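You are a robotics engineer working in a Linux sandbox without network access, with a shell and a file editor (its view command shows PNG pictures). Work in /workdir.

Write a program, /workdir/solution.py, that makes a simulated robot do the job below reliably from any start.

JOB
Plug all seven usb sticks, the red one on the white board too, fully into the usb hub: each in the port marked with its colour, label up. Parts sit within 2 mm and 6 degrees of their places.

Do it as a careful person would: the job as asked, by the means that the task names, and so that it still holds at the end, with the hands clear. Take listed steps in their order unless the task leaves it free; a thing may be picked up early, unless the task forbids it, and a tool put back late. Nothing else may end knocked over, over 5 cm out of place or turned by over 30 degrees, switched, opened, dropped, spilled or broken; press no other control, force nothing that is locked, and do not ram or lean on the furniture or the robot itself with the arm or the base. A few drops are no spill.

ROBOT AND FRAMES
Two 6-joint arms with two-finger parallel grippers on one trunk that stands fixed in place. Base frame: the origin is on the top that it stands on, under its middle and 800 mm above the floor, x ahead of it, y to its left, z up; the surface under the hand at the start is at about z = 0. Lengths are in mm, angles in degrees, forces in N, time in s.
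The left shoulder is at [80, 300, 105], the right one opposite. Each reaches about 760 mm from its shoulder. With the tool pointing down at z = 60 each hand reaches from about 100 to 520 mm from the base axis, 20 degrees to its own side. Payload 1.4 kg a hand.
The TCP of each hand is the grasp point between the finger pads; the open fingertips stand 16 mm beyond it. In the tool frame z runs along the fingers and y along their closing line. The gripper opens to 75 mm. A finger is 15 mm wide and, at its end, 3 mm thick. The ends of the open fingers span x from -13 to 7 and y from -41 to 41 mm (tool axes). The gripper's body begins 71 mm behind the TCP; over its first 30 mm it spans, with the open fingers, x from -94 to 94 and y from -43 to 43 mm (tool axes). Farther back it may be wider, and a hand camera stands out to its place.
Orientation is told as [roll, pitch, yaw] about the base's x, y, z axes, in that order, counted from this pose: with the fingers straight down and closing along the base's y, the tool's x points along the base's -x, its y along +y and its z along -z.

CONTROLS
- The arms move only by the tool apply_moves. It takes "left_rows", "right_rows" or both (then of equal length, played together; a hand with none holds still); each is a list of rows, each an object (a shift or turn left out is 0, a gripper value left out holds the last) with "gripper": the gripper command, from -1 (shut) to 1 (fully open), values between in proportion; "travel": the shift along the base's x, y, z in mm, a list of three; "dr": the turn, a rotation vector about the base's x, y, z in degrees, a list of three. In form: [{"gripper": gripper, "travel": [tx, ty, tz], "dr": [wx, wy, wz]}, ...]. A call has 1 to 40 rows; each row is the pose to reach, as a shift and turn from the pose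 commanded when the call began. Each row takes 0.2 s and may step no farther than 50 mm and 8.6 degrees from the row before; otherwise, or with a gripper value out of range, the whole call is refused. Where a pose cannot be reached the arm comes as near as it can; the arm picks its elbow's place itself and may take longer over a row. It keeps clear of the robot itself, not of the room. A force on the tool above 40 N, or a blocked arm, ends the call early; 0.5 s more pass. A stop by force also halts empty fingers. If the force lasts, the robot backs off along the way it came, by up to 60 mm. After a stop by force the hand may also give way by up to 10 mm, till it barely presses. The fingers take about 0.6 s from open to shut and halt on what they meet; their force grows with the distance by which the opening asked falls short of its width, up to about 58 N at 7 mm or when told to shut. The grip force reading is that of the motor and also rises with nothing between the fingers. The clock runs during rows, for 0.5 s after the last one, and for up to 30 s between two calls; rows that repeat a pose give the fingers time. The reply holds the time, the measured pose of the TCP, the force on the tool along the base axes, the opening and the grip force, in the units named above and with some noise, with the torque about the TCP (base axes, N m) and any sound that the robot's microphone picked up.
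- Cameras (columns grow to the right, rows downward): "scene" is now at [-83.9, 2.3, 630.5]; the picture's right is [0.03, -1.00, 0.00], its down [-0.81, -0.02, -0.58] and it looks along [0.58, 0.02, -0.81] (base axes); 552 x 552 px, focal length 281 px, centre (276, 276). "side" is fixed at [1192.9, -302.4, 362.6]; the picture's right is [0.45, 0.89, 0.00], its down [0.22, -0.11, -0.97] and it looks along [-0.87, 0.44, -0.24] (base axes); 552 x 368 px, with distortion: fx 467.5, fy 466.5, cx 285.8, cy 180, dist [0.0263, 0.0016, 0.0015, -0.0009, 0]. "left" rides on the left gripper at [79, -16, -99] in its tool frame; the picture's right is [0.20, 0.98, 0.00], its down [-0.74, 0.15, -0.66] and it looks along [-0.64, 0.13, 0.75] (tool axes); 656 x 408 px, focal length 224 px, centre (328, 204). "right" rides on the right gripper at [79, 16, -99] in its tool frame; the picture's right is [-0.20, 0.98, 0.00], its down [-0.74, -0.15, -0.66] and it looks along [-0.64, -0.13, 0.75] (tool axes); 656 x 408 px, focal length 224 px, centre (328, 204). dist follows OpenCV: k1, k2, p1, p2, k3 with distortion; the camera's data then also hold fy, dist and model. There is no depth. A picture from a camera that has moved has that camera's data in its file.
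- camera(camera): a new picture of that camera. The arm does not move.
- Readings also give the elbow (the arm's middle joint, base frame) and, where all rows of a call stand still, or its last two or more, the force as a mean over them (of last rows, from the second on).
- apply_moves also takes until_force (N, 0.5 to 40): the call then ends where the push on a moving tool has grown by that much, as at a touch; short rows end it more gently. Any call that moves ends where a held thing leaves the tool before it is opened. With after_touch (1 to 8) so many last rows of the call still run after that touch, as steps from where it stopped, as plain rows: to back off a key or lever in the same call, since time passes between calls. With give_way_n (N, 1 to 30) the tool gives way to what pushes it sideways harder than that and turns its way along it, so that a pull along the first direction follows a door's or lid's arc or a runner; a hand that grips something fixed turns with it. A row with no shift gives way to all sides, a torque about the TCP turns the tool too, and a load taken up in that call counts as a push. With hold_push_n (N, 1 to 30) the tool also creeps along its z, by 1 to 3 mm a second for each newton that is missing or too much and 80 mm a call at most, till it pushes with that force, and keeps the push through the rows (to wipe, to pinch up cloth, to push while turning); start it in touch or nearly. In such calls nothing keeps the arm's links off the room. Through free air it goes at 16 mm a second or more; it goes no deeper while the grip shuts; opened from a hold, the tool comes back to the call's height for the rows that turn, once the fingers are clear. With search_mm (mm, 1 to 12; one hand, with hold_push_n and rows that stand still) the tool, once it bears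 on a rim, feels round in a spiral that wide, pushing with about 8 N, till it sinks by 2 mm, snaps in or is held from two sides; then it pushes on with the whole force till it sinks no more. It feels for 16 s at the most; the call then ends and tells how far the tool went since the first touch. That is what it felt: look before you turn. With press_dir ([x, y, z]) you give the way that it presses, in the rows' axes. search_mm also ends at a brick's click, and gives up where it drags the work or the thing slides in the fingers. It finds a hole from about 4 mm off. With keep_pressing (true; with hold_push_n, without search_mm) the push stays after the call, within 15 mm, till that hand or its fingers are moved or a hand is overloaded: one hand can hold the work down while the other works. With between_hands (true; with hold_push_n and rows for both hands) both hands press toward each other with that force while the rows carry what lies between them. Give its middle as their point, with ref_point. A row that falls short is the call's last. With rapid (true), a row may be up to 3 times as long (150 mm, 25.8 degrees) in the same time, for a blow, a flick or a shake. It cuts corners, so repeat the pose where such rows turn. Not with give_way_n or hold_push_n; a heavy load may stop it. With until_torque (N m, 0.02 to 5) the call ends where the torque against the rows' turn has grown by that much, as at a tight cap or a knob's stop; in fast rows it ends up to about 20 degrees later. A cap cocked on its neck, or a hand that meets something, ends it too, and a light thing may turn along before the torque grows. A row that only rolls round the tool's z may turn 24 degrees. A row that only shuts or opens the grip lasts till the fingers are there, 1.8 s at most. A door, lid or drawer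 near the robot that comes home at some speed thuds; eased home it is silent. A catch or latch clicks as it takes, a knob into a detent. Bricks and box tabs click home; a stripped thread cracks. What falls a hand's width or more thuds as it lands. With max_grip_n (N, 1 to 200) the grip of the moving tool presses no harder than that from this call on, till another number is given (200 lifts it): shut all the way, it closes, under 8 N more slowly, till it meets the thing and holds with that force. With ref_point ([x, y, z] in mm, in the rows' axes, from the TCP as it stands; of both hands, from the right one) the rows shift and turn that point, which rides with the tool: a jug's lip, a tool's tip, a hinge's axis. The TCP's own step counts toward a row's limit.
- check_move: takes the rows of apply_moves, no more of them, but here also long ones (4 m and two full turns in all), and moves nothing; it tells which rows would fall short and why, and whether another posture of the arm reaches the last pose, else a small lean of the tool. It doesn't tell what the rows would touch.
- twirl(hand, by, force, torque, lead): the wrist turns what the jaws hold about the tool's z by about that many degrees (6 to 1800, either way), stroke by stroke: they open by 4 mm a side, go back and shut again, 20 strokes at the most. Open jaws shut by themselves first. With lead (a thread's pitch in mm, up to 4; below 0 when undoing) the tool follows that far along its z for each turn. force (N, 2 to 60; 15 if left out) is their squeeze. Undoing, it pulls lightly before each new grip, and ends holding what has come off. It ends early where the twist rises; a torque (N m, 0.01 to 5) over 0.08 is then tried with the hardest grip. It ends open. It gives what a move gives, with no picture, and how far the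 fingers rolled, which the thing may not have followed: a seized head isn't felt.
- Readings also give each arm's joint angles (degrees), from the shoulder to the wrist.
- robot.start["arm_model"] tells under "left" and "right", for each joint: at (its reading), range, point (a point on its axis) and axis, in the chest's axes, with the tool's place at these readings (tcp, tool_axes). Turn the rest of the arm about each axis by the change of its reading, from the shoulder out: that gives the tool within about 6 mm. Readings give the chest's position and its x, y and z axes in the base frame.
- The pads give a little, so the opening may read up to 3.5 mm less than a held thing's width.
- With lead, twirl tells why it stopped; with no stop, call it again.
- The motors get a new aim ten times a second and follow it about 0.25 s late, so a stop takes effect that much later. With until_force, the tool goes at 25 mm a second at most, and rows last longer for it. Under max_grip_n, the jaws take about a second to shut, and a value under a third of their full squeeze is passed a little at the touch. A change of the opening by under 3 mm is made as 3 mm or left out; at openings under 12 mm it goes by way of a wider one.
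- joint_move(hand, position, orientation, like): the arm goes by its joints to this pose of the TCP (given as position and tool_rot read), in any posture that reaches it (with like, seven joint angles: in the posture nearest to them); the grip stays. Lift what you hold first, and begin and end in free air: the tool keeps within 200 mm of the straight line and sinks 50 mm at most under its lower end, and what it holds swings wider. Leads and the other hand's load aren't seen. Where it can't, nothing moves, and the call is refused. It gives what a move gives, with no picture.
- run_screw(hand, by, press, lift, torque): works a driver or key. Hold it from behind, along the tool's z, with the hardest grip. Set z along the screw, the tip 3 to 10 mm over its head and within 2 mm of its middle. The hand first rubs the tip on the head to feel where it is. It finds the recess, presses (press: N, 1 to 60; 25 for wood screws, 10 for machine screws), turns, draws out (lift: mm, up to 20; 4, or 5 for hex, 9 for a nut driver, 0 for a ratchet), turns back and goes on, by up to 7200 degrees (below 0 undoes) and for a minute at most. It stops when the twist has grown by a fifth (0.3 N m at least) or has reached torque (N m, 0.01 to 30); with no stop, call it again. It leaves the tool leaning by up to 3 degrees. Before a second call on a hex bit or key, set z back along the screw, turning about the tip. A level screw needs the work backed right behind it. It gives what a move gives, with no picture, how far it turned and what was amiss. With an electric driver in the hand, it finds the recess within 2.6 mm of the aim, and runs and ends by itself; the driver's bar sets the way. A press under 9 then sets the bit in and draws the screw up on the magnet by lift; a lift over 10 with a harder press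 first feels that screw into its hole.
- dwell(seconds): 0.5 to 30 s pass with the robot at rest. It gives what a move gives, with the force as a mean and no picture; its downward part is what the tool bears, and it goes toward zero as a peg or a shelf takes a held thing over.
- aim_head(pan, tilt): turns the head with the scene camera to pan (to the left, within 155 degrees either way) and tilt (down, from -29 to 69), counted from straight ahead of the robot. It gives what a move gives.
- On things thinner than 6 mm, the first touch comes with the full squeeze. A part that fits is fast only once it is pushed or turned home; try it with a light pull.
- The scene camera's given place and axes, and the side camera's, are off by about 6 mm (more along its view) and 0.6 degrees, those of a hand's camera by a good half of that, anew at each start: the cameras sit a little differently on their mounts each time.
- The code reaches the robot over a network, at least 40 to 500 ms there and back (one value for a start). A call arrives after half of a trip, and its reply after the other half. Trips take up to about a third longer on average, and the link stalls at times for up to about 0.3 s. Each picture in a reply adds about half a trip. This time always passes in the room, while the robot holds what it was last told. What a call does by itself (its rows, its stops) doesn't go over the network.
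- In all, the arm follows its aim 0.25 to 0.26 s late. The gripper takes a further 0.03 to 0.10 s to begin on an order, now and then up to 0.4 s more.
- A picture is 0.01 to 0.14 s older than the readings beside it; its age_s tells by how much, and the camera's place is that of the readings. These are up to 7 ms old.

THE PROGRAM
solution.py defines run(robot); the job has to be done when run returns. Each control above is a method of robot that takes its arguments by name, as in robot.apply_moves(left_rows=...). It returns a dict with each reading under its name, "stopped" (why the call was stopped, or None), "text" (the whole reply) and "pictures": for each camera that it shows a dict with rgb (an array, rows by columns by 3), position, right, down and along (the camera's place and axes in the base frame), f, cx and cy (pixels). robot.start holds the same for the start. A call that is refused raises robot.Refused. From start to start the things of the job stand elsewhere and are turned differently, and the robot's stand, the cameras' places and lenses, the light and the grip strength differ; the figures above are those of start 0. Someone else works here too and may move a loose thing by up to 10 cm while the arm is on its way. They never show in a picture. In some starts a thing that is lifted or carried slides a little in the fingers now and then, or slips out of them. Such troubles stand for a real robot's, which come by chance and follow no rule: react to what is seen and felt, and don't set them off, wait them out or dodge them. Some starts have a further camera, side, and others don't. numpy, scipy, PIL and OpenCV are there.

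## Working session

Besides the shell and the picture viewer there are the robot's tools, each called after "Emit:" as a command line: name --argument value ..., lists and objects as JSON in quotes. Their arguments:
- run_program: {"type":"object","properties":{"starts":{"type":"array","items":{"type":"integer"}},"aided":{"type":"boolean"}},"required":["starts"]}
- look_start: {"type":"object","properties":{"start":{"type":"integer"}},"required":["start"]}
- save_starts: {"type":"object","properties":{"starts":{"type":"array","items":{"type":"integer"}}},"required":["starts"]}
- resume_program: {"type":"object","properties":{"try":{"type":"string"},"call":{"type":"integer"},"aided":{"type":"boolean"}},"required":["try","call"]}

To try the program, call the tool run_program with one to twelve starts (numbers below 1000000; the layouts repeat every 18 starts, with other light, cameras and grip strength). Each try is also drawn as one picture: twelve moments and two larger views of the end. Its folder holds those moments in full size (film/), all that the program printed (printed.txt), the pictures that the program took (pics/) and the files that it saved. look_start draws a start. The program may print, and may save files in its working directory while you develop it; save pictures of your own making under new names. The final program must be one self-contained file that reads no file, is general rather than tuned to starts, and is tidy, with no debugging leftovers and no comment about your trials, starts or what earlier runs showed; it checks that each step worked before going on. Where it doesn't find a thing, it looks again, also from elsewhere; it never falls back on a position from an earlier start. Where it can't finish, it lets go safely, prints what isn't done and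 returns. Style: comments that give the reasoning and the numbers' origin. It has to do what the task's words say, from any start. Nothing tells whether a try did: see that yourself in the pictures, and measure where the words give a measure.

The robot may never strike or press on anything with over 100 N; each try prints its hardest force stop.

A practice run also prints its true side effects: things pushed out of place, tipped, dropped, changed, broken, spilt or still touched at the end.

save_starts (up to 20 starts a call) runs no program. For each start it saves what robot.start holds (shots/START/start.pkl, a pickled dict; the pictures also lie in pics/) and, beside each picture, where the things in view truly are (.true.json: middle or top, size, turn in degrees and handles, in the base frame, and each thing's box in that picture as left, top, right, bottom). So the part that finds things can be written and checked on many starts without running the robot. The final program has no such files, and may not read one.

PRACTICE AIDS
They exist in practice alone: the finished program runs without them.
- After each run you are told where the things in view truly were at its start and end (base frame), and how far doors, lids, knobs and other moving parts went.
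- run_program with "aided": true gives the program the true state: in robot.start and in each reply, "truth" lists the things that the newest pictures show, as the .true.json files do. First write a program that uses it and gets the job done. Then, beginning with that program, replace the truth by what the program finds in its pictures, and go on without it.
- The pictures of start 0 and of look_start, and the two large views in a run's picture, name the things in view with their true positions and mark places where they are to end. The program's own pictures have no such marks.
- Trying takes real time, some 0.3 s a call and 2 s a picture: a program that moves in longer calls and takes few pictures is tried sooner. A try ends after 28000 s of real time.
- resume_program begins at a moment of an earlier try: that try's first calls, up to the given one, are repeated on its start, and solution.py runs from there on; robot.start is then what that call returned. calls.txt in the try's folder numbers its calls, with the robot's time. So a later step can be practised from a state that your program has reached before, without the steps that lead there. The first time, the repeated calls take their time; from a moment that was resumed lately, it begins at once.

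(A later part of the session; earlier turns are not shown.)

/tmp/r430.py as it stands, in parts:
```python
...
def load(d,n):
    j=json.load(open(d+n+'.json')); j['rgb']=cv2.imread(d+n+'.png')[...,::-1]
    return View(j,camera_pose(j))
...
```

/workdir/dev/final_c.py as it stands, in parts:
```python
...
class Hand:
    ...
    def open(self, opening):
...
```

Emit:
run_program --starts '[504,505,506,507,508,509,510,511,512,513,514,515]'

```text
start 504: the program ran to its end; ended at 929 s after 547 calls; force stops 0; side effects: none; picture: runs/037_start504/film.png
truly, at the start (base frame, mm): usb stick middle [679.0, 355.0, 17.0], turned -89.0 degrees; usb stick middle [152.0, -21.0, 4.0], turned 114.0 degrees; usb stick middle [270.0, -193.0, 4.0], turned -62.0 degrees; usb stick middle [402.0, -118.0, 4.0], turned -106.0 degrees; usb stick middle [378.0, 230.0, 4.0], turned -72.0 degrees; usb stick middle [476.0, -218.0, 4.0], turned -71.0 degrees; usb stick middle [169.0, -187.0, 4.0], turned 125.0 degrees; crimp pin middle [404.0, 294.0, 3.0], turned -59.0 degrees; bench scale middle [425.0, -400.0, 9.0], turned -90.0 degrees; camera target plate middle [533.0, 275.0, 14.0], turned -91.0 degrees; bench scale tare button middle [339.0, -455.0, 19.0], slid to -0.0 (shut 0.0, open 2.0); copier power key middle [590.0, -366.0, 46.0], slid to -0.0 (shut 0.0, open 2.0); dowel pin middle [416.0, 91.0, 29.0], turned -90.0 degrees; dowel pin middle [364.0, 91.0, 29.0], turned -90.0 degrees; red test lead middle [395.0, 494.0, 3.0]; copier copy key middle [590.0, -410.0, 46.0], slid to -0.0 (shut 0.0, open 2.0)
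truly, at the end (base frame, mm): usb stick middle [243.0, 268.0, 23.0], turned -179.0 degrees; usb stick middle [243.0, 222.0, 23.0], turned 180.0 degrees; usb stick middle [243.0, 176.0, 23.0], turned -180.0 degrees; usb stick middle [243.0, 130.0, 23.0], turned -180.0 degrees; usb stick middle [243.0, 84.0, 23.0], turned 180.0 degrees; usb stick middle [243.0, 38.0, 23.0], turned 180.0 degrees; usb stick middle [243.0, -8.0, 23.0], turned -180.0 degrees; bench scale tare button middle [339.0, -455.0, 19.0], slid to -0.0 (shut 0.0, open 2.0); bench scale middle [425.0, -400.0, 9.0], turned -90.0 degrees; red test lead middle [395.0, 494.0, 3.0]; crimp pin middle [404.0, 294.0, 3.0], turned -59.0 degrees; steel parts dish middle [390.0, -590.0, 21.0], turned -90.0 degrees; copier copy key middle [590.0, -410.0, 46.0], slid to -0.0 (shut 0.0, open 2.0); copier check key middle [590.0, -450.0, 46.0], slid to -0.0 (shut 0.0, open 2.0); copier power key middle [590.0, -366.0, 46.0], slid to -0.0 (shut 0.0, open 2.0); camera target plate middle [533.0, 275.0, 14.0], turned -91.0 degrees
truly, parts that move: bench scale tare button slides from 0 (shut) to 2 (open) mm: -0 at the start, -0 to -0 on the way, -0 at the end; copier power key slides from 0 (shut) to 2 (open) mm: -0 at the start, -0 to -0 on the way, -0 at the end; copier copy key slides from 0 (shut) to 2 (open) mm: -0 at the start, -0 to -0 on the way, -0 at the end; copier check key slides from 0 (shut) to 2 (open) mm: -0 at the start, -0 to -0 on the way, -0 at the end; copier erase key slides from 0 (shut) to 2 (open) mm: -0 at the start, -0 to -0 on the way, -0 at the end; pendant reverse key slides from 0 (shut) to 2 (open) mm: -0 at the start, -0 to -0 on the way, -0 at the end; pendant minus key slides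 from 0 (shut) to 2 (open) mm: -0 at the start, -0 to -0 on the way, -0 at the end; pendant stop key slides from 0 (shut) to 2 (open) mm: -0 at the start, -0 to -0 on the way, -0 at the end
All seven sticks are plugged in.

start 505: the program ran to its end; ended at 979 s after 551 calls; force stops 0; side effects: none; picture: runs/037_start505/film.png
truly, at the start (base frame, mm): usb stick middle [605.0, 405.0, 17.0], turned -91.0 degrees; usb stick middle [387.0, 324.0, 4.0], turned 91.0 degrees; usb stick middle [257.0, -89.0, 4.0], turned 80.0 degrees; usb stick middle [313.0, -28.0, 4.0], turned 69.0 degrees; usb stick middle [277.0, -186.0, 4.0], turned -177.0 degrees; usb stick middle [411.0, 19.0, 4.0], turned -180.0 degrees; usb stick middle [367.0, -160.0, 4.0], turned 84.0 degrees; camera target plate middle [456.0, 332.0, 14.0], turned -93.0 degrees; bench scale middle [375.0, -350.0, 9.0], turned -90.0 degrees; crimp pin middle [354.0, 344.0, 3.0], turned -59.0 degrees; copier power key middle [540.0, -316.0, 46.0], slid to -0.0 (shut 0.0, open 2.0); copier copy key middle [540.0, -360.0, 46.0], slid to -0.0 (shut 0.0, open 2.0); dowel pin middle [366.0, 141.0, 29.0], turned -90.0 degrees; bench scale tare button middle [289.0, -405.0, 19.0], slid to -0.0 (shut 0.0, open 2.0); copier check key middle [540.0, -400.0, 46.0], slid to -0.0 (shut 0.0, open 2.0); dowel pin middle [314.0, 141.0, 29.0], turned -90.0 degrees
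truly, at the end (base frame, mm): usb stick middle [193.0, 319.0, 23.0], turned 176.0 degrees; usb stick middle [193.0, 272.0, 23.0], turned -179.0 degrees; usb stick middle [193.0, 226.0, 23.0], turned 180.0 degrees; usb stick middle [193.0, 180.0, 23.0], turned -180.0 degrees; usb stick middle [193.0, 134.0, 23.0], turned -180.0 degrees; usb stick middle [193.0, 88.0, 23.0], turned -180.0 degrees; usb stick middle [193.0, 42.0, 23.0], turned 180.0 degrees; bench scale middle [375.0, -350.0, 9.0], turned -90.0 degrees; bench scale tare button middle [289.0, -405.0, 19.0], slid to -0.0 (shut 0.0, open 2.0); crimp pin middle [354.0, 344.0, 3.0], turned -59.0 degrees; camera target plate middle [456.0, 332.0, 14.0], turned -93.0 degrees; copier check key middle [540.0, -400.0, 46.0], slid to -0.0 (shut 0.0, open 2.0); steel parts dish middle [340.0, -540.0, 21.0], turned -90.0 degrees; copier erase key middle [540.0, -440.0, 46.0], slid to -0.0 (shut 0.0, open 2.0); red test lead middle [345.0, 544.0, 3.0]; copier copy key middle [540.0, -360.0, 46.0], slid to -0.0 (shut 0.0, open 2.0)
truly, parts that move: copier power key slides from 0 (shut) to 2 (open) mm: -0 at the start, -0 to -0 on the way, -0 at the end; copier copy key slides from 0 (shut) to 2 (open) mm: -0 at the start, -0 to -0 on the way, -0 at the end; bench scale tare button slides from 0 (shut) to 2 (open) mm: -0 at the start, -0 to -0 on the way, -0 at the end; copier check key slides from 0 (shut) to 2 (open) mm: -0 at the start, -0 to -0 on the way, -0 at the end; copier erase key slides from 0 (shut) to 2 (open) mm: -0 at the start, -0 to -0 on the way, -0 at the end; pendant reverse key slides from 0 (shut) to 2 (open) mm: -0 at the start, -0 to -0 on the way, -0 at the end
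All seven sticks are plugged in.

start 506: the program ran to its end; ended at 988 s after 605 calls; force stops 0; side effects: none; picture: runs/037_start506/film.png
truly, at the start (base frame, mm): usb stick middle [621.0, 393.0, 17.0], turned -89.0 degrees; usb stick middle [317.0, 23.0, 4.0], turned -10.0 degrees; usb stick middle [81.0, -123.0, 4.0], turned 73.0 degrees; usb stick middle [159.0, -11.0, 4.0], turned 115.0 degrees; usb stick middle [137.0, -240.0, 4.0], turned 170.0 degrees; usb stick middle [420.0, -91.0, 4.0], turned 120.0 degrees; usb stick middle [424.0, 24.0, 4.0], turned -175.0 degrees; bench scale middle [375.0, -350.0, 9.0], turned -90.0 degrees; camera target plate middle [474.0, 314.0, 14.0], turned -91.0 degrees; crimp pin middle [354.0, 344.0, 3.0], turned -59.0 degrees; copier power key middle [540.0, -316.0, 46.0], slid to -0.0 (shut 0.0, open 2.0); copier copy key middle [540.0, -360.0, 46.0], slid to -0.0 (shut 0.0, open 2.0); dowel pin middle [366.0, 141.0, 29.0], turned -90.0 degrees; bench scale tare button middle [289.0, -405.0, 19.0], slid to -0.0 (shut 0.0, open 2.0); dowel pin middle [314.0, 141.0, 29.0], turned -90.0 degrees; pin stand middle [340.0, 115.0, 9.0], turned -90.0 degrees
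truly, at the end (base frame, mm): usb stick middle [193.0, 318.0, 23.0], turned -180.0 degrees; usb stick middle [193.0, 271.0, 23.0], turned -179.0 degrees; usb stick middle [193.0, 226.0, 23.0], turned 180.0 degrees; usb stick middle [193.0, 180.0, 23.0], turned -180.0 degrees; usb stick middle [193.0, 134.0, 23.0], turned -180.0 degrees; usb stick middle [193.0, 88.0, 23.0], turned 180.0 degrees; usb stick middle [193.0, 42.0, 23.0], turned 180.0 degrees; bench scale middle [375.0, -350.0, 9.0], turned -90.0 degrees; crimp pin middle [354.0, 344.0, 3.0], turned -59.0 degrees; bench scale tare button middle [289.0, -405.0, 19.0], slid to -0.0 (shut 0.0, open 2.0); red test lead middle [345.0, 544.0, 3.0]; copier check key middle [540.0, -400.0, 46.0], slid to -0.0 (shut 0.0, open 2.0); copier copy key middle [540.0, -360.0, 46.0], slid to -0.0 (shut 0.0, open 2.0); copier erase key middle [540.0, -440.0, 46.0], slid to -0.0 (shut 0.0, open 2.0); steel parts dish middle [340.0, -540.0, 21.0], turned -90.0 degrees; camera target plate middle [474.0, 314.0, 14.0], turned -91.0 degrees
truly, parts that move: copier power key slides from 0 (shut) to 2 (open) mm: -0 at the start, -0 to -0 on the way, -0 at the end; copier copy key slides from 0 (shut) to 2 (open) mm: -0 at the start, -0 to -0 on the way, -0 at the end; bench scale tare button slides from 0 (shut) to 2 (open) mm: -0 at the start, -0 to -0 on the way, -0 at the end; copier check key slides from 0 (shut) to 2 (open) mm: -0 at the start, -0 to -0 on the way, -0 at the end; copier erase key slides from 0 (shut) to 2 (open) mm: -0 at the start, -0 to -0 on the way, -0 at the end; pendant reverse key slides from 0 (shut) to 2 (open) mm: -0 at the start, -0 to -0 on the way, -0 at the end; pendant stop key slides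 from 0 (shut) to 2 (open) mm: -0 at the start, -0 to -0 on the way, -0 at the end; pendant minus key slides from 0 (shut) to 2 (open) mm: -0 at the start, -0 to -0 on the way, -0 at the end
All seven sticks are plugged in.

start 507: the program ran to its end; ended at 1137 s after 580 calls; force stops 0; side effects: none; picture: runs/037_start507/film.png
truly, at the start (base frame, mm): usb stick middle [668.0, 342.0, 17.0], turned -96.0 degrees; usb stick middle [316.0, -120.0, 4.0], turned -136.0 degrees; usb stick middle [455.0, -117.0, 4.0], turned -48.0 degrees; usb stick middle [386.0, -219.0, 4.0], turned 21.0 degrees; usb stick middle [461.0, -26.0, 4.0], turned -71.0 degrees; usb stick middle [176.0, -145.0, 4.0], turned -39.0 degrees; usb stick middle [449.0, -251.0, 4.0], turned 74.0 degrees; crimp pin middle [404.0, 294.0, 3.0], turned -59.0 degrees; bench scale middle [425.0, -400.0, 9.0], turned -90.0 degrees; camera target plate middle [514.0, 281.0, 14.0], turned -98.0 degrees; bench scale tare button middle [339.0, -455.0, 19.0], slid to -0.0 (shut 0.0, open 2.0); copier power key middle [590.0, -366.0, 46.0], slid to -0.0 (shut 0.0, open 2.0); dowel pin middle [416.0, 91.0, 29.0], turned -90.0 degrees; dowel pin middle [364.0, 91.0, 29.0], turned -90.0 degrees; red test lead middle [395.0, 494.0, 3.0]; pin stand middle [390.0, 65.0, 9.0], turned -90.0 degrees
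truly, at the end (base frame, mm): usb stick middle [243.0, 268.0, 23.0], turned -180.0 degrees; usb stick middle [243.0, 222.0, 23.0], turned 180.0 degrees; usb stick middle [243.0, 176.0, 23.0], turned -180.0 degrees; usb stick middle [243.0, 130.0, 23.0], turned 180.0 degrees; usb stick middle [243.0, 84.0, 23.0], turned -180.0 degrees; usb stick middle [243.0, 38.0, 23.0], turned -180.0 degrees; usb stick middle [243.0, -8.0, 23.0], turned -180.0 degrees; bench scale tare button middle [339.0, -455.0, 19.0], slid to -0.0 (shut 0.0, open 2.0); bench scale middle [425.0, -400.0, 9.0], turned -90.0 degrees; red test lead middle [395.0, 494.0, 3.0]; crimp pin middle [404.0, 294.0, 3.0], turned -59.0 degrees; steel parts dish middle [390.0, -590.0, 21.0], turned -90.0 degrees; copier copy key middle [590.0, -410.0, 46.0], slid to -0.0 (shut 0.0, open 2.0); copier power key middle [590.0, -366.0, 46.0], slid to -0.0 (shut 0.0, open 2.0); copier check key middle [590.0, -450.0, 46.0], slid to -0.0 (shut 0.0, open 2.0); camera target plate middle [514.0, 281.0, 14.0], turned -98.0 degrees
truly, parts that move: bench scale tare button slides from 0 (shut) to 2 (open) mm: -0 at the start, -0 to -0 on the way, -0 at the end; copier power key slides from 0 (shut) to 2 (open) mm: -0 at the start, -0 to -0 on the way, -0 at the end; copier erase key slides from 0 (shut) to 2 (open) mm: -0 at the start, -0 to -0 on the way, -0 at the end; copier copy key slides from 0 (shut) to 2 (open) mm: -0 at the start, -0 to -0 on the way, -0 at the end; copier check key slides from 0 (shut) to 2 (open) mm: -0 at the start, -0 to -0 on the way, -0 at the end; pendant reverse key slides from 0 (shut) to 2 (open) mm: -0 at the start, -0 to -0 on the way, -0 at the end; pendant stop key slides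 from 0 (shut) to 2 (open) mm: -0 at the start, -0 to -0 on the way, -0 at the end; pendant minus key slides from 0 (shut) to 2 (open) mm: -0 at the start, -0 to -0 on the way, -0 at the end
The red stick needs another go: it is no longer under the hand
All seven sticks are plugged in.

start 508: the program ran to its end; ended at 755 s after 487 calls; force stops 0; side effects: none; picture: runs/037_start508/film.png
truly, at the start (base frame, mm): usb stick middle [635.0, 259.0, 17.0], turned -85.0 degrees; usb stick middle [436.0, -41.0, 4.0], turned -140.0 degrees; usb stick middle [356.0, -204.0, 4.0], turned -158.0 degrees; usb stick middle [318.0, -125.0, 4.0], turned -158.0 degrees; usb stick middle [291.0, -269.0, 4.0], turned 178.0 degrees; usb stick middle [206.0, -278.0, 4.0], turned -165.0 degrees; usb stick middle [432.0, -312.0, 4.0], turned -100.0 degrees; crimp pin middle [354.0, 194.0, 3.0], turned -59.0 degrees; red test lead middle [345.0, 394.0, 3.0]; camera target plate middle [495.0, 169.0, 14.0], turned -87.0 degrees; bench scale middle [375.0, -500.0, 9.0], turned -90.0 degrees; copier power key middle [540.0, -466.0, 46.0], slid to -0.0 (shut 0.0, open 2.0); white plastic board middle [622.0, 314.0, 6.0], turned -86.0 degrees; dowel pin middle [366.0, -61.0, 29.0], turned -90.0 degrees; dowel pin middle [314.0, -61.0, 29.0], turned -90.0 degrees; copier copy key middle [540.0, -510.0, 46.0], slid to -0.0 (shut 0.0, open 2.0)
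truly, at the end (base frame, mm): usb stick middle [193.0, 167.0, 23.0], turned -179.0 degrees; usb stick middle [193.0, 122.0, 23.0], turned 180.0 degrees; usb stick middle [193.0, 76.0, 23.0], turned -179.0 degrees; usb stick middle [193.0, 30.0, 23.0], turned -179.0 degrees; usb stick middle [193.0, -16.0, 23.0], turned -179.0 degrees; usb stick middle [193.0, -63.0, 23.0], turned -179.0 degrees; usb stick middle [193.0, -108.0, 23.0], turned -179.0 degrees; red test lead middle [345.0, 394.0, 3.0]; bench scale middle [375.0, -500.0, 9.0], turned -90.0 degrees; copier power key middle [540.0, -466.0, 46.0], slid to -0.0 (shut 0.0, open 2.0); bench scale tare button middle [289.0, -555.0, 19.0], slid to -0.0 (shut 0.0, open 2.0); copier copy key middle [540.0, -510.0, 46.0], slid to -0.0 (shut 0.0, open 2.0); crimp pin middle [415.0, 596.0, 3.0], turned 68.0 degrees; copier check key middle [540.0, -550.0, 46.0], slid to -0.0 (shut 0.0, open 2.0); crimp pin middle [354.0, 194.0, 3.0], turned -59.0 degrees; copier erase key middle [540.0, -590.0, 46.0], slid to -0.0 (shut 0.0, open 2.0)
truly, parts that move: copier power key slides from 0 (shut) to 2 (open) mm: -0 at the start, -0 to -0 on the way, -0 at the end; copier copy key slides from 0 (shut) to 2 (open) mm: -0 at the start, -0 to -0 on the way, -0 at the end; copier check key slides from 0 (shut) to 2 (open) mm: -0 at the start, -0 to -0 on the way, -0 at the end; copier erase key slides from 0 (shut) to 2 (open) mm: -0 at the start, -0 to -0 on the way, -0 at the end; bench scale tare button slides from 0 (shut) to 2 (open) mm: -0 at the start, -0 to -0 on the way, -0 at the end; pendant power key slides from 0 (shut) to 2 (open) mm: -0 at the start, -0 to -0 on the way, -0 at the end; pendant reverse key slides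 from 0 (shut) to 2 (open) mm: -0 at the start, -0 to -0 on the way, -0 at the end; pendant minus key slides from 0 (shut) to 2 (open) mm: -0 at the start, -0 to -0 on the way, -0 at the end
All seven sticks are plugged in.

start 509: the program ran to its end; ended at 908 s after 529 calls; force stops 1, the hardest at 40 N; side effects: none; picture: runs/037_start509/film.png
truly, at the start (base frame, mm): usb stick middle [605.0, 336.0, 17.0], turned -93.0 degrees; usb stick middle [329.0, 208.0, 4.0], turned -76.0 degrees; usb stick middle [84.0, -63.0, 4.0], turned 130.0 degrees; usb stick middle [406.0, -80.0, 4.0], turned -85.0 degrees; usb stick middle [435.0, 145.0, 4.0], turned 175.0 degrees; usb stick middle [119.0, -163.0, 4.0], turned -54.0 degrees; usb stick middle [336.0, -198.0, 4.0], turned 142.0 degrees; camera target plate middle [453.0, 268.0, 14.0], turned -95.0 degrees; crimp pin middle [354.0, 294.0, 3.0], turned -59.0 degrees; bench scale middle [375.0, -400.0, 9.0], turned -90.0 degrees; copier power key middle [540.0, -366.0, 46.0], slid to -0.0 (shut 0.0, open 2.0); bench scale tare button middle [289.0, -455.0, 19.0], slid to -0.0 (shut 0.0, open 2.0); dowel pin middle [366.0, 91.0, 29.0], turned -90.0 degrees; red test lead middle [345.0, 494.0, 3.0]; dowel pin middle [314.0, 91.0, 29.0], turned -90.0 degrees; stick copier middle [580.0, -430.0, 23.0], turned -90.0 degrees
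truly, at the end (base frame, mm): usb stick middle [193.0, 267.0, 23.0], turned -179.0 degrees; usb stick middle [193.0, 222.0, 23.0], turned 180.0 degrees; usb stick middle [193.0, 176.0, 23.0], turned -180.0 degrees; usb stick middle [193.0, 130.0, 23.0], turned -180.0 degrees; usb stick middle [193.0, 84.0, 23.0], turned 180.0 degrees; usb stick middle [193.0, 38.0, 23.0], turned -180.0 degrees; usb stick middle [193.0, -8.0, 23.0], turned -180.0 degrees; bench scale tare button middle [289.0, -455.0, 19.0], slid to -0.0 (shut 0.0, open 2.0); bench scale middle [375.0, -400.0, 9.0], turned -90.0 degrees; crimp pin middle [354.0, 294.0, 3.0], turned -59.0 degrees; red test lead middle [345.0, 494.0, 3.0]; camera target plate middle [453.0, 268.0, 14.0], turned -95.0 degrees; steel parts dish middle [340.0, -590.0, 21.0], turned -90.0 degrees; copier copy key middle [540.0, -410.0, 46.0], slid to -0.0 (shut 0.0, open 2.0); copier check key middle [540.0, -450.0, 46.0], slid to -0.0 (shut 0.0, open 2.0); copier power key middle [540.0, -366.0, 46.0], slid to -0.0 (shut 0.0, open 2.0)
truly, parts that move: copier power key slides from 0 (shut) to 2 (open) mm: -0 at the start, -0 to -0 on the way, -0 at the end; bench scale tare button slides from 0 (shut) to 2 (open) mm: -0 at the start, -0 to -0 on the way, -0 at the end; copier copy key slides from 0 (shut) to 2 (open) mm: -0 at the start, -0 to -0 on the way, -0 at the end; copier erase key slides from 0 (shut) to 2 (open) mm: -0 at the start, -0 to -0 on the way, -0 at the end; copier check key slides from 0 (shut) to 2 (open) mm: -0 at the start, -0 to -0 on the way, -0 at the end; pendant reverse key slides from 0 (shut) to 2 (open) mm: -0 at the start, -0 to -0 on the way, -0 at the end; pendant stop key slides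 from 0 (shut) to 2 (open) mm: -0 at the start, -0 to -0 on the way, -0 at the end; pendant minus key slides from 0 (shut) to 2 (open) mm: -0 at the start, -0 to -0 on the way, -0 at the end
The orange stick needs another go: stopped in row 7 (right hand): the force on the tool passed its limit at 40 N (the readings are from after the stop); the commanded pose is now the measured one
All seven sticks are plugged in.

start 510: the program ran to its end; ended at 748 s after 455 calls; force stops 0; side effects: none; picture: runs/037_start510/film.png
truly, at the start (base frame, mm): usb stick middle [625.0, 352.0, 17.0], turned -79.0 degrees; usb stick middle [390.0, -28.0, 4.0], turned 44.0 degrees; usb stick middle [98.0, -105.0, 4.0], turned 90.0 degrees; usb stick middle [330.0, -122.0, 4.0], turned -122.0 degrees; usb stick middle [417.0, -168.0, 4.0], turned -158.0 degrees; usb stick middle [347.0, -207.0, 4.0], turned 107.0 degrees; usb stick middle [168.0, -11.0, 4.0], turned 115.0 degrees; crimp pin middle [354.0, 294.0, 3.0], turned -59.0 degrees; camera target plate middle [494.0, 250.0, 14.0], turned -81.0 degrees; bench scale middle [375.0, -400.0, 9.0], turned -90.0 degrees; copier power key middle [540.0, -366.0, 46.0], slid to -0.0 (shut 0.0, open 2.0); copier copy key middle [540.0, -410.0, 46.0], slid to -0.0 (shut 0.0, open 2.0); bench scale tare button middle [289.0, -455.0, 19.0], slid to -0.0 (shut 0.0, open 2.0); copier check key middle [540.0, -450.0, 46.0], slid to -0.0 (shut 0.0, open 2.0); dowel pin middle [366.0, 91.0, 29.0], turned -90.0 degrees; red test lead middle [345.0, 494.0, 3.0]
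truly, at the end (base frame, mm): usb stick middle [193.0, 267.0, 23.0], turned -179.0 degrees; usb stick middle [193.0, 222.0, 23.0], turned 180.0 degrees; usb stick middle [193.0, 176.0, 23.0], turned -179.0 degrees; usb stick middle [193.0, 130.0, 23.0], turned 180.0 degrees; usb stick middle [193.0, 84.0, 23.0], turned -180.0 degrees; usb stick middle [193.0, 38.0, 23.0], turned -180.0 degrees; usb stick middle [193.0, -8.0, 23.0], turned -180.0 degrees; bench scale middle [375.0, -400.0, 9.0], turned -90.0 degrees; bench scale tare button middle [289.0, -455.0, 19.0], slid to -0.0 (shut 0.0, open 2.0); red test lead middle [345.0, 494.0, 3.0]; copier copy key middle [540.0, -410.0, 46.0], slid to -0.0 (shut 0.0, open 2.0); copier check key middle [540.0, -450.0, 46.0], slid to -0.0 (shut 0.0, open 2.0); copier power key middle [540.0, -366.0, 46.0], slid to -0.0 (shut 0.0, open 2.0); copier erase key middle [540.0, -490.0, 46.0], slid to -0.0 (shut 0.0, open 2.0); steel parts dish middle [340.0, -590.0, 21.0], turned -90.0 degrees; stick copier middle [580.0, -430.0, 23.0], turned -90.0 degrees
truly, parts that move: copier power key slides from 0 (shut) to 2 (open) mm: -0 at the start, -0 to -0 on the way, -0 at the end; copier copy key slides from 0 (shut) to 2 (open) mm: -0 at the start, -0 to -0 on the way, -0 at the end; bench scale tare button slides from 0 (shut) to 2 (open) mm: -0 at the start, -0 to -0 on the way, -0 at the end; copier check key slides from 0 (shut) to 2 (open) mm: -0 at the start, -0 to -0 on the way, -0 at the end; copier erase key slides from 0 (shut) to 2 (open) mm: -0 at the start, -0 to -0 on the way, -0 at the end; pendant reverse key slides from 0 (shut) to 2 (open) mm: -0 at the start, -0 to -0 on the way, -0 at the end; pendant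 minus key slides from 0 (shut) to 2 (open) mm: -0 at the start, -0 to -0 on the way, -0 at the end
All seven sticks are plugged in.

start 511: the program ran to its end; ended at 1064 s after 638 calls; force stops 0; side effects: none; picture: runs/037_start511/film.png
truly, at the start (base frame, mm): usb stick middle [657.0, 352.0, 17.0], turned -88.0 degrees; usb stick middle [429.0, -154.0, 4.0], turned 151.0 degrees; usb stick middle [436.0, -249.0, 4.0], turned -97.0 degrees; usb stick middle [140.0, -51.0, 4.0], turned 167.0 degrees; usb stick middle [282.0, -271.0, 4.0], turned -78.0 degrees; usb stick middle [404.0, -35.0, 4.0], turned -20.0 degrees; usb stick middle [378.0, 167.0, 4.0], turned -105.0 degrees; crimp pin middle [404.0, 294.0, 3.0], turned -59.0 degrees; bench scale middle [425.0, -400.0, 9.0], turned -90.0 degrees; camera target plate middle [512.0, 271.0, 14.0], turned -90.0 degrees; bench scale tare button middle [339.0, -455.0, 19.0], slid to -0.0 (shut 0.0, open 2.0); copier power key middle [590.0, -366.0, 46.0], slid to -0.0 (shut 0.0, open 2.0); dowel pin middle [416.0, 91.0, 29.0], turned -90.0 degrees; dowel pin middle [364.0, 91.0, 29.0], turned -90.0 degrees; red test lead middle [395.0, 494.0, 3.0]; copier copy key middle [590.0, -410.0, 46.0], slid to -0.0 (shut 0.0, open 2.0)
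truly, at the end (base frame, mm): usb stick middle [243.0, 268.0, 23.0], turned -180.0 degrees; usb stick middle [243.0, 222.0, 23.0], turned -180.0 degrees; usb stick middle [243.0, 176.0, 23.0], turned -180.0 degrees; usb stick middle [243.0, 130.0, 23.0], turned -180.0 degrees; usb stick middle [243.0, 84.0, 23.0], turned -180.0 degrees; usb stick middle [243.0, 38.0, 23.0], turned -180.0 degrees; usb stick middle [243.0, -8.0, 23.0], turned 180.0 degrees; bench scale tare button middle [339.0, -455.0, 19.0], slid to -0.0 (shut 0.0, open 2.0); bench scale middle [425.0, -400.0, 9.0], turned -90.0 degrees; red test lead middle [395.0, 494.0, 3.0]; crimp pin middle [404.0, 294.0, 3.0], turned -59.0 degrees; steel parts dish middle [390.0, -590.0, 21.0], turned -90.0 degrees; camera target plate middle [512.0, 271.0, 14.0], turned -90.0 degrees; copier copy key middle [590.0, -410.0, 46.0], slid to -0.0 (shut 0.0, open 2.0); copier check key middle [590.0, -450.0, 46.0], slid to -0.0 (shut 0.0, open 2.0); copier power key middle [590.0, -366.0, 46.0], slid to -0.0 (shut 0.0, open 2.0)
truly, parts that move: bench scale tare button slides from 0 (shut) to 2 (open) mm: -0 at the start, -0 to -0 on the way, -0 at the end; copier power key slides from 0 (shut) to 2 (open) mm: -0 at the start, -0 to -0 on the way, -0 at the end; copier copy key slides from 0 (shut) to 2 (open) mm: -0 at the start, -0 to -0 on the way, -0 at the end; copier check key slides from 0 (shut) to 2 (open) mm: -0 at the start, -0 to -0 on the way, -0 at the end; copier erase key slides from 0 (shut) to 2 (open) mm: -0 at the start, -0 to -0 on the way, -0 at the end; pendant reverse key slides from 0 (shut) to 2 (open) mm: -0 at the start, -0 to -0 on the way, -0 at the end; pendant stop key slides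 from 0 (shut) to 2 (open) mm: -0 at the start, -0 to -0 on the way, -0 at the end; pendant minus key slides from 0 (shut) to 2 (open) mm: -0 at the start, -0 to -0 on the way, -0 at the end
The red stick needs another go: it is no longer under the hand
The red stick needs another go: it is not where it seemed to be
All seven sticks are plugged in.

start 512: the program ran to its end; ended at 962 s after 580 calls; force stops 0; side effects: none; picture: runs/037_start512/film.png
truly, at the start (base frame, mm): usb stick middle [605.0, 352.0, 17.0], turned -87.0 degrees; usb stick middle [343.0, -131.0, 4.0], turned -83.0 degrees; usb stick middle [185.0, -241.0, 4.0], turned 65.0 degrees; usb stick middle [330.0, -242.0, 4.0], turned 158.0 degrees; usb stick middle [413.0, -107.0, 4.0], turned 57.0 degrees; usb stick middle [228.0, -154.0, 4.0], turned -128.0 degrees; usb stick middle [427.0, -36.0, 4.0], turned -17.0 degrees; crimp pin middle [354.0, 294.0, 3.0], turned -59.0 degrees; camera target plate middle [462.0, 267.0, 14.0], turned -89.0 degrees; bench scale middle [375.0, -400.0, 9.0], turned -90.0 degrees; copier power key middle [540.0, -366.0, 46.0], slid to -0.0 (shut 0.0, open 2.0); copier copy key middle [540.0, -410.0, 46.0], slid to -0.0 (shut 0.0, open 2.0); bench scale tare button middle [289.0, -455.0, 19.0], slid to -0.0 (shut 0.0, open 2.0); copier check key middle [540.0, -450.0, 46.0], slid to -0.0 (shut 0.0, open 2.0); dowel pin middle [366.0, 91.0, 29.0], turned -90.0 degrees; red test lead middle [345.0, 494.0, 3.0]
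truly, at the end (base frame, mm): usb stick middle [193.0, 268.0, 23.0], turned -180.0 degrees; usb stick middle [193.0, 222.0, 23.0], turned 180.0 degrees; usb stick middle [193.0, 176.0, 23.0], turned 180.0 degrees; usb stick middle [193.0, 130.0, 23.0], turned 180.0 degrees; usb stick middle [193.0, 84.0, 23.0], turned 180.0 degrees; usb stick middle [193.0, 38.0, 23.0], turned -179.0 degrees; usb stick middle [193.0, -8.0, 23.0], turned 180.0 degrees; bench scale middle [375.0, -400.0, 9.0], turned -90.0 degrees; bench scale tare button middle [289.0, -455.0, 19.0], slid to -0.0 (shut 0.0, open 2.0); red test lead middle [345.0, 494.0, 3.0]; crimp pin middle [354.0, 294.0, 3.0], turned -59.0 degrees; copier copy key middle [540.0, -410.0, 46.0], slid to -0.0 (shut 0.0, open 2.0); camera target plate middle [462.0, 267.0, 14.0], turned -89.0 degrees; copier check key middle [540.0, -450.0, 46.0], slid to -0.0 (shut 0.0, open 2.0); copier power key middle [540.0, -366.0, 46.0], slid to -0.0 (shut 0.0, open 2.0); steel parts dish middle [340.0, -590.0, 21.0], turned -90.0 degrees
truly, parts that move: copier power key slides from 0 (shut) to 2 (open) mm: -0 at the start, -0 to -0 on the way, -0 at the end; copier copy key slides from 0 (shut) to 2 (open) mm: -0 at the start, -0 to -0 on the way, -0 at the end; bench scale tare button slides from 0 (shut) to 2 (open) mm: -0 at the start, -0 to -0 on the way, -0 at the end; copier check key slides from 0 (shut) to 2 (open) mm: -0 at the start, -0 to -0 on the way, -0 at the end; copier erase key slides from 0 (shut) to 2 (open) mm: -0 at the start, -0 to -0 on the way, -0 at the end; pendant reverse key slides from 0 (shut) to 2 (open) mm: -0 at the start, -0 to -0 on the way, -0 at the end; pendant minus key slides from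 0 (shut) to 2 (open) mm: -0 at the start, -0 to -0 on the way, -0 at the end; pendant stop key slides from 0 (shut) to 2 (open) mm: -0 at the start, -0 to -0 on the way, -0 at the end
The blue stick needs another go: it is no longer under the hand
All seven sticks are plugged in.

start 513: the program ran to its end; ended at 1342 s after 660 calls; force stops 0; side effects: none; picture: runs/037_start513/film.png
truly, at the start (base frame, mm): usb stick middle [671.0, 261.0, 17.0], turned -92.0 degrees; usb stick middle [374.0, -325.0, 4.0], turned -139.0 degrees; usb stick middle [475.0, -131.0, 4.0], turned -93.0 degrees; usb stick middle [154.0, -137.0, 4.0], turned -42.0 degrees; usb stick middle [347.0, -150.0, 4.0], turned -113.0 degrees; usb stick middle [405.0, -203.0, 4.0], turned 105.0 degrees; usb stick middle [166.0, -224.0, 4.0], turned 47.0 degrees; crimp pin middle [404.0, 194.0, 3.0], turned -59.0 degrees; red test lead middle [395.0, 394.0, 3.0]; camera target plate middle [522.0, 190.0, 14.0], turned -94.0 degrees; bench scale middle [425.0, -500.0, 9.0], turned -90.0 degrees; dowel pin middle [416.0, -61.0, 29.0], turned -90.0 degrees; dowel pin middle [364.0, -61.0, 29.0], turned -90.0 degrees; pin stand middle [390.0, -35.0, 9.0], turned -90.0 degrees; bench scale tare button middle [339.0, -555.0, 19.0], slid to -0.0 (shut 0.0, open 2.0); white plastic board middle [666.0, 318.0, 6.0], turned -93.0 degrees
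truly, at the end (base frame, mm): usb stick middle [243.0, 168.0, 23.0], turned -180.0 degrees; usb stick middle [243.0, 122.0, 23.0], turned 180.0 degrees; usb stick middle [243.0, 76.0, 23.0], turned -180.0 degrees; usb stick middle [243.0, 30.0, 23.0], turned -180.0 degrees; usb stick middle [243.0, -16.0, 23.0], turned -180.0 degrees; usb stick middle [243.0, -62.0, 23.0], turned -180.0 degrees; usb stick middle [243.0, -108.0, 23.0], turned -180.0 degrees; red test lead middle [395.0, 394.0, 3.0]; bench scale middle [425.0, -500.0, 9.0], turned -90.0 degrees; bench scale tare button middle [339.0, -555.0, 19.0], slid to -0.0 (shut 0.0, open 2.0); crimp pin middle [404.0, 194.0, 3.0], turned -59.0 degrees; copier copy key middle [590.0, -510.0, 46.0], slid to -0.0 (shut 0.0, open 2.0); copier check key middle [590.0, -550.0, 46.0], slid to -0.0 (shut 0.0, open 2.0); camera target plate middle [522.0, 190.0, 14.0], turned -94.0 degrees; steel parts dish middle [390.0, -690.0, 21.0], turned -90.0 degrees; stick copier middle [630.0, -530.0, 23.0], turned -90.0 degrees
truly, parts that move: bench scale tare button slides from 0 (shut) to 2 (open) mm: -0 at the start, -0 to -0 on the way, -0 at the end; copier copy key slides from 0 (shut) to 2 (open) mm: -0 at the start, -0 to -0 on the way, -0 at the end; copier power key slides from 0 (shut) to 2 (open) mm: -0 at the start, -0 to -0 on the way, -0 at the end; copier check key slides from 0 (shut) to 2 (open) mm: -0 at the start, -0 to -0 on the way, -0 at the end; pendant power key slides from 0 (shut) to 2 (open) mm: -0 at the start, -0 to -0 on the way, -0 at the end; copier erase key slides from 0 (shut) to 2 (open) mm: -0 at the start, -0 to -0 on the way, -0 at the end; pendant reverse key slides from 0 (shut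) to 2 (open) mm: -0 at the start, -0 to -0 on the way, -0 at the end; pendant minus key slides from 0 (shut) to 2 (open) mm: -0 at the start, -0 to -0 on the way, -0 at the end
The blue stick needs another go: the plug does not find the port
All seven sticks are plugged in.

start 514: the program ran to its end; ended at 982 s after 546 calls; force stops 0; side effects: none; picture: runs/037_start514/film.png
truly, at the start (base frame, mm): usb stick middle [684.0, 312.0, 17.0], turned -88.0 degrees; usb stick middle [192.0, -146.0, 4.0], turned 175.0 degrees; usb stick middle [454.0, -291.0, 4.0], turned 15.0 degrees; usb stick middle [394.0, 185.0, 4.0], turned 138.0 degrees; usb stick middle [473.0, -217.0, 4.0], turned -130.0 degrees; usb stick middle [403.0, -159.0, 4.0], turned 38.0 degrees; usb stick middle [492.0, -99.0, 4.0], turned 130.0 degrees; crimp pin middle [404.0, 244.0, 3.0], turned -59.0 degrees; camera target plate middle [539.0, 230.0, 14.0], turned -90.0 degrees; red test lead middle [395.0, 444.0, 3.0]; bench scale middle [425.0, -450.0, 9.0], turned -90.0 degrees; bench scale tare button middle [339.0, -505.0, 19.0], slid to -0.0 (shut 0.0, open 2.0); dowel pin middle [416.0, 41.0, 29.0], turned -90.0 degrees; dowel pin middle [364.0, 41.0, 29.0], turned -90.0 degrees; pin stand middle [390.0, 15.0, 9.0], turned -90.0 degrees; dowel pin middle [416.0, -11.0, 29.0], turned -90.0 degrees
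truly, at the end (base frame, mm): usb stick middle [243.0, 217.0, 23.0], turned -179.0 degrees; usb stick middle [243.0, 172.0, 23.0], turned -180.0 degrees; usb stick middle [243.0, 126.0, 23.0], turned 180.0 degrees; usb stick middle [243.0, 80.0, 23.0], turned 180.0 degrees; usb stick middle [243.0, 34.0, 23.0], turned -179.0 degrees; usb stick middle [243.0, -12.0, 23.0], turned -180.0 degrees; usb stick middle [243.0, -58.0, 23.0], turned -180.0 degrees; red test lead middle [395.0, 444.0, 3.0]; bench scale middle [425.0, -450.0, 9.0], turned -90.0 degrees; bench scale tare button middle [339.0, -505.0, 19.0], slid to -0.0 (shut 0.0, open 2.0); copier power key middle [590.0, -416.0, 46.0], slid to -0.0 (shut 0.0, open 2.0); steel parts dish middle [390.0, -640.0, 21.0], turned -90.0 degrees; copier check key middle [590.0, -500.0, 46.0], slid to -0.0 (shut 0.0, open 2.0); camera target plate middle [539.0, 230.0, 14.0], turned -90.0 degrees; copier erase key middle [590.0, -540.0, 46.0], slid to -0.0 (shut 0.0, open 2.0); stick copier middle [630.0, -480.0, 23.0], turned -90.0 degrees
truly, parts that move: bench scale tare button slides from 0 (shut) to 2 (open) mm: -0 at the start, -0 to -0 on the way, -0 at the end; copier power key slides from 0 (shut) to 2 (open) mm: -0 at the start, -0 to -0 on the way, -0 at the end; copier copy key slides from 0 (shut) to 2 (open) mm: -0 at the start, -0 to -0 on the way, -0 at the end; pendant reverse key slides from 0 (shut) to 2 (open) mm: -0 at the start, -0 to -0 on the way, -0 at the end; pendant minus key slides from 0 (shut) to 2 (open) mm: -0 at the start, -0 to -0 on the way, -0 at the end; pendant stop key slides from 0 (shut) to 2 (open) mm: -0 at the start, -0 to -0 on the way, -0 at the end; pendant run key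 slides from 0 (shut) to 2 (open) mm: -0 at the start, -0 to -0 on the way, -0 at the end; pendant power key slides from 0 (shut) to 2 (open) mm: -0 at the start, -0 to -0 on the way, -0 at the end
The green stick needs another go: stopped in row 4 (left hand): the held thing left the tool; the commanded pose is now the measured one
All seven sticks are plugged in.

start 515: the program ran to its end; ended at 872 s after 533 calls; force stops 0; side effects: none; picture: runs/037_start515/film.png
truly, at the start (base frame, mm): usb stick middle [569.0, 303.0, 17.0], turned -81.0 degrees; usb stick middle [265.0, -77.0, 4.0], turned 22.0 degrees; usb stick middle [185.0, -237.0, 4.0], turned 66.0 degrees; usb stick middle [370.0, -109.0, 4.0], turned 85.0 degrees; usb stick middle [278.0, 125.0, 4.0], turned 9.0 degrees; usb stick middle [380.0, -308.0, 4.0], turned -14.0 degrees; usb stick middle [102.0, -119.0, 4.0], turned -144.0 degrees; camera target plate middle [436.0, 204.0, 14.0], turned -83.0 degrees; white plastic board middle [553.0, 358.0, 6.0], turned -82.0 degrees; bench scale middle [325.0, -450.0, 9.0], turned -90.0 degrees; copier copy key middle [490.0, -460.0, 46.0], slid to -0.0 (shut 0.0, open 2.0); red test lead middle [295.0, 444.0, 3.0]; copier check key middle [490.0, -500.0, 46.0], slid to -0.0 (shut 0.0, open 2.0); pendant reverse key middle [540.0, 117.0, 26.0], slid to -0.0 (shut 0.0, open 2.0); stick copier middle [530.0, -480.0, 23.0], turned -90.0 degrees; pendant power key middle [542.0, 93.0, 26.0], slid to -0.0 (shut 0.0, open 2.0)
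truly, at the end (base frame, mm): usb stick middle [143.0, 217.0, 23.0], turned -179.0 degrees; usb stick middle [143.0, 172.0, 23.0], turned 180.0 degrees; usb stick middle [143.0, 126.0, 23.0], turned 180.0 degrees; usb stick middle [143.0, 80.0, 23.0], turned 180.0 degrees; usb stick middle [143.0, 34.0, 23.0], turned -180.0 degrees; usb stick middle [143.0, -12.0, 23.0], turned 180.0 degrees; usb stick middle [143.0, -58.0, 23.0], turned -180.0 degrees; bench scale middle [325.0, -450.0, 9.0], turned -90.0 degrees; copier power key middle [490.0, -416.0, 46.0], slid to -0.0 (shut 0.0, open 2.0); red test lead middle [295.0, 444.0, 3.0]; copier copy key middle [490.0, -460.0, 46.0], slid to -0.0 (shut 0.0, open 2.0); copier check key middle [490.0, -500.0, 46.0], slid to -0.0 (shut 0.0, open 2.0); bench scale tare button middle [239.0, -505.0, 19.0], slid to -0.0 (shut 0.0, open 2.0); stick copier middle [530.0, -480.0, 23.0], turned -90.0 degrees; crimp pin middle [304.0, 244.0, 3.0], turned -59.0 degrees; white plastic board middle [553.0, 358.0, 6.0], turned -82.0 degrees
truly, parts that move: copier copy key slides from 0 (shut) to 2 (open) mm: -0 at the start, -0 to -0 on the way, -0 at the end; copier check key slides from 0 (shut) to 2 (open) mm: -0 at the start, -0 to -0 on the way, -0 at the end; pendant reverse key slides from 0 (shut) to 2 (open) mm: -0 at the start, -0 to -0 on the way, -0 at the end; pendant power key slides from 0 (shut) to 2 (open) mm: -0 at the start, -0 to -0 on the way, -0 at the end; copier power key slides from 0 (shut) to 2 (open) mm: -0 at the start, -0 to -0 on the way, -0 at the end; copier erase key slides from 0 (shut) to 2 (open) mm: -0 at the start, -0 to -0 on the way, -0 at the end; bench scale tare button slides from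 0 (shut) to 2 (open) mm: -0 at the start, -0 to -0 on the way, -0 at the end; pendant minus key slides from 0 (shut) to 2 (open) mm: -0 at the start, -0 to -0 on the way, -0 at the end
All seven sticks are plugged in.
```

```bash
cd /workdir; cat /tmp/sheet_run.py; ls runs/037_start509 runs/037_start509/pics | head -20; ls runs/037_start509/pics | wc -l; grep -n -i -B14 -A8 "limit" runs/037_start509/calls.txt | cut -c1-220 | head -60
```

```text
import glob,cv2,numpy as np,os,sys
d=sys.argv[1]; skip=int(sys.argv[2]) if len(sys.argv)>2 else 0
ps=sorted(glob.glob(d+'/pics/*.png'),key=lambda p:int(os.path.basename(p).split('_')[0]))
tiles=[]
for p in ps[skip:]:
    im=cv2.imread(p)
    if 'scene' in p or 'side' in p: c=cv2.resize(im,(150,130),interpolation=cv2.INTER_AREA)
    else: c=cv2.resize(im[50:290,190:467],(150,130),interpolation=cv2.INTER_AREA)
    n=os.path.basename(p)[:-4].split('_'); cv2.putText(c,n[0]+n[1][0],(2,12),0,0.45,(0,0,255),1)
    tiles.append(c)
while len(tiles)%11: tiles.append(tiles[0]*0)
cv2.imwrite('/tmp/sheet.png',np.vstack([np.hstack(tiles[i:i+11]) for i in range(0,len(tiles),11)]))
print(len(ps))
runs/037_start509:
calls.txt
film
film.png
pics
printed.txt
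solution.py

runs/037_start509/pics:
000_left.json
000_left.png
000_right.json
000_right.png
000_scene.json
000_scene.png
000_side.json
000_side.png
001_scene.json
001_scene.png
006_left.json
166
```

```bash
cd /workdir; head -5 runs/037_start509/calls.txt | cut -c1-200; grep -n -i "stop" runs/037_start509/calls.txt | cut -c1-200 | head; python3 /tmp/sheet_run.py runs/037_start509 22
```

```text
1 0.1 s camera
2 1.5 s check_move
3 1.7 s check_move
4 7.1 s apply_moves
5 7.3 s camera
83
```

View /tmp/sheet.png

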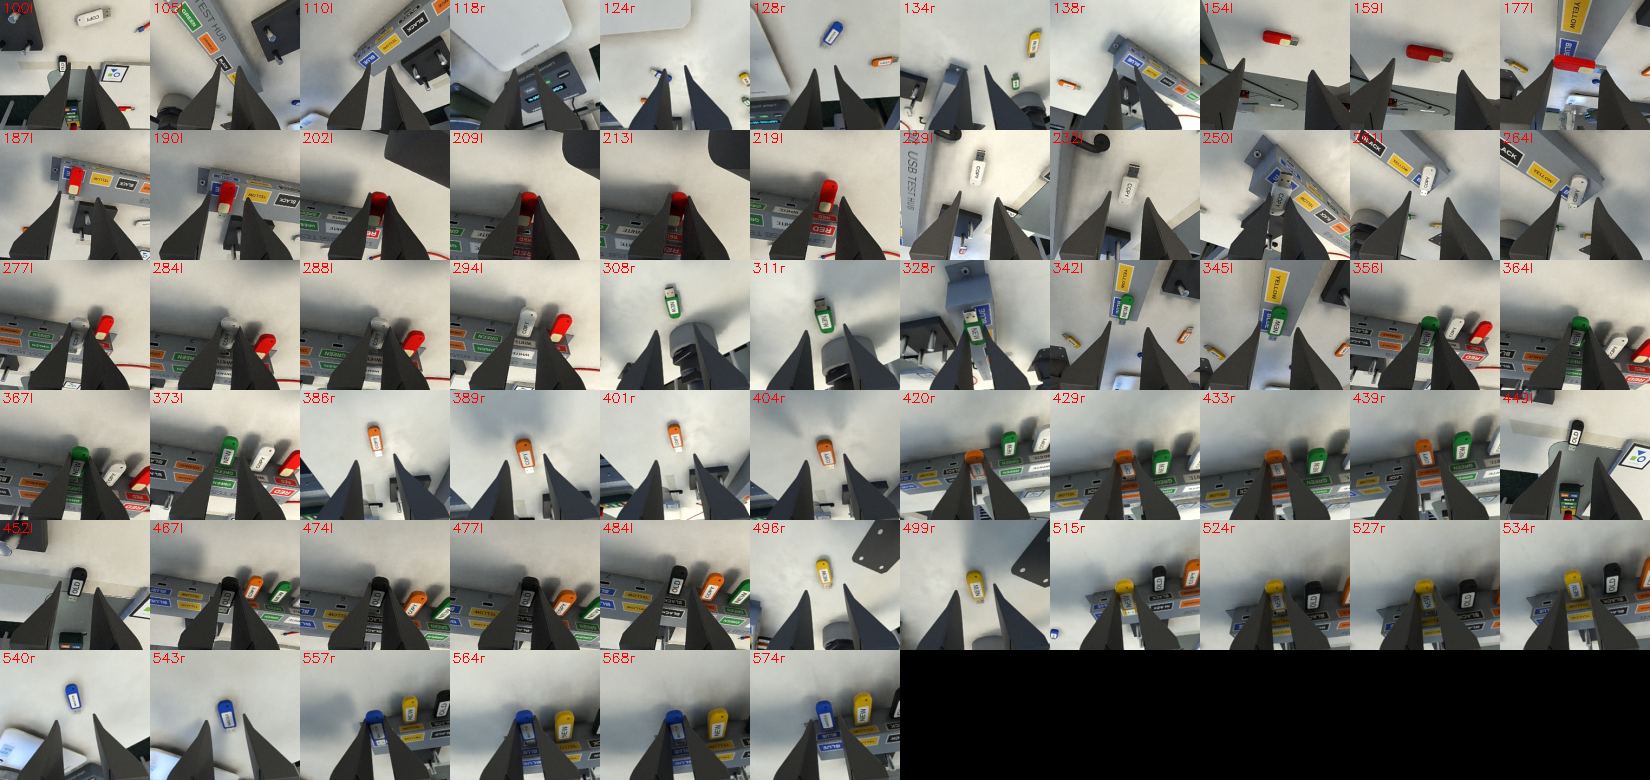

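```bash
cd /workdir; python3 - <<'E'
import glob,os,json
d='runs/037_start509'
L=[l.split() for l in open(d+'/calls.txt')]
cams=[i for i,l in enumerate(L) if l[3]=='camera']
ps=sorted(int(os.path.basename(p).split('_')[0]) for p in glob.glob(d+'/pics/*.png') if not os.path.basename(p).startswith('000'))
m=dict(zip(ps,cams))
for i in range(m[386]-3,m[420]+1): print(*L[i], [p for p in m if m[p]==i])
for p in (386,389,401,404):
    j=json.load(open(f'{d}/pics/{p}_right.json')); print(p,j['position'],j['along'])
E
```

```text
342 611.6 s apply_moves []
343 614.1 s apply_moves []
344 615.3 s apply_moves []
345 615.5 s camera [386]
346 617.1 s check_move []
347 619.6 s apply_moves []
348 619.9 s camera [389]
349 620.6 s check_move []
350 622.6 s apply_moves []
351 623.5 s apply_moves []
352 623.7 s check_move []
353 625.4 s apply_moves []
354 626.0 s check_move []
355 626.2 s check_move []
356 626.4 s check_move []
357 626.6 s check_move []
358 630.2 s apply_moves []
359 631.3 s apply_moves []
360 631.5 s camera [401]
361 633.2 s check_move []
362 635.8 s apply_moves []
363 636.0 s camera [404]
364 636.8 s check_move []
365 639.6 s apply_moves []
366 640.5 s apply_moves []
367 640.8 s check_move []
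368 642.7 s apply_moves []
369 645.5 s apply_moves []
370 646.4 s apply_moves []
371 647.8 s apply_moves []
372 649.2 s apply_moves []
373 649.4 s check_move []
374 649.6 s check_move []
375 655.4 s apply_moves []
376 659.5 s apply_moves []
377 660.6 s apply_moves []
378 660.8 s camera [420]
386 [403.8, -206.6, 178.6] [0.0236, 0.7207, -0.6928]
389 [402.4, -198.5, 130.1] [0.0362, 0.72, -0.693]
401 [403.6, -232.3, 157.5] [0.0364, 0.8342, -0.5502]
404 [402.6, -218.0, 110.3] [0.0418, 0.8325, -0.5524]
```

```bash
cd /workdir; python3 /tmp/sheet_run.py runs/037_start513 27; cp /tmp/sheet.png /tmp/s513.png; python3 /tmp/sheet_run.py runs/037_start511 27; cp /tmp/sheet.png /tmp/s511.png;  python3 /tmp/sheet_run.py runs/037_start514 27; cp /tmp/sheet.png /tmp/s514.png
```

```text
96
98
85
```

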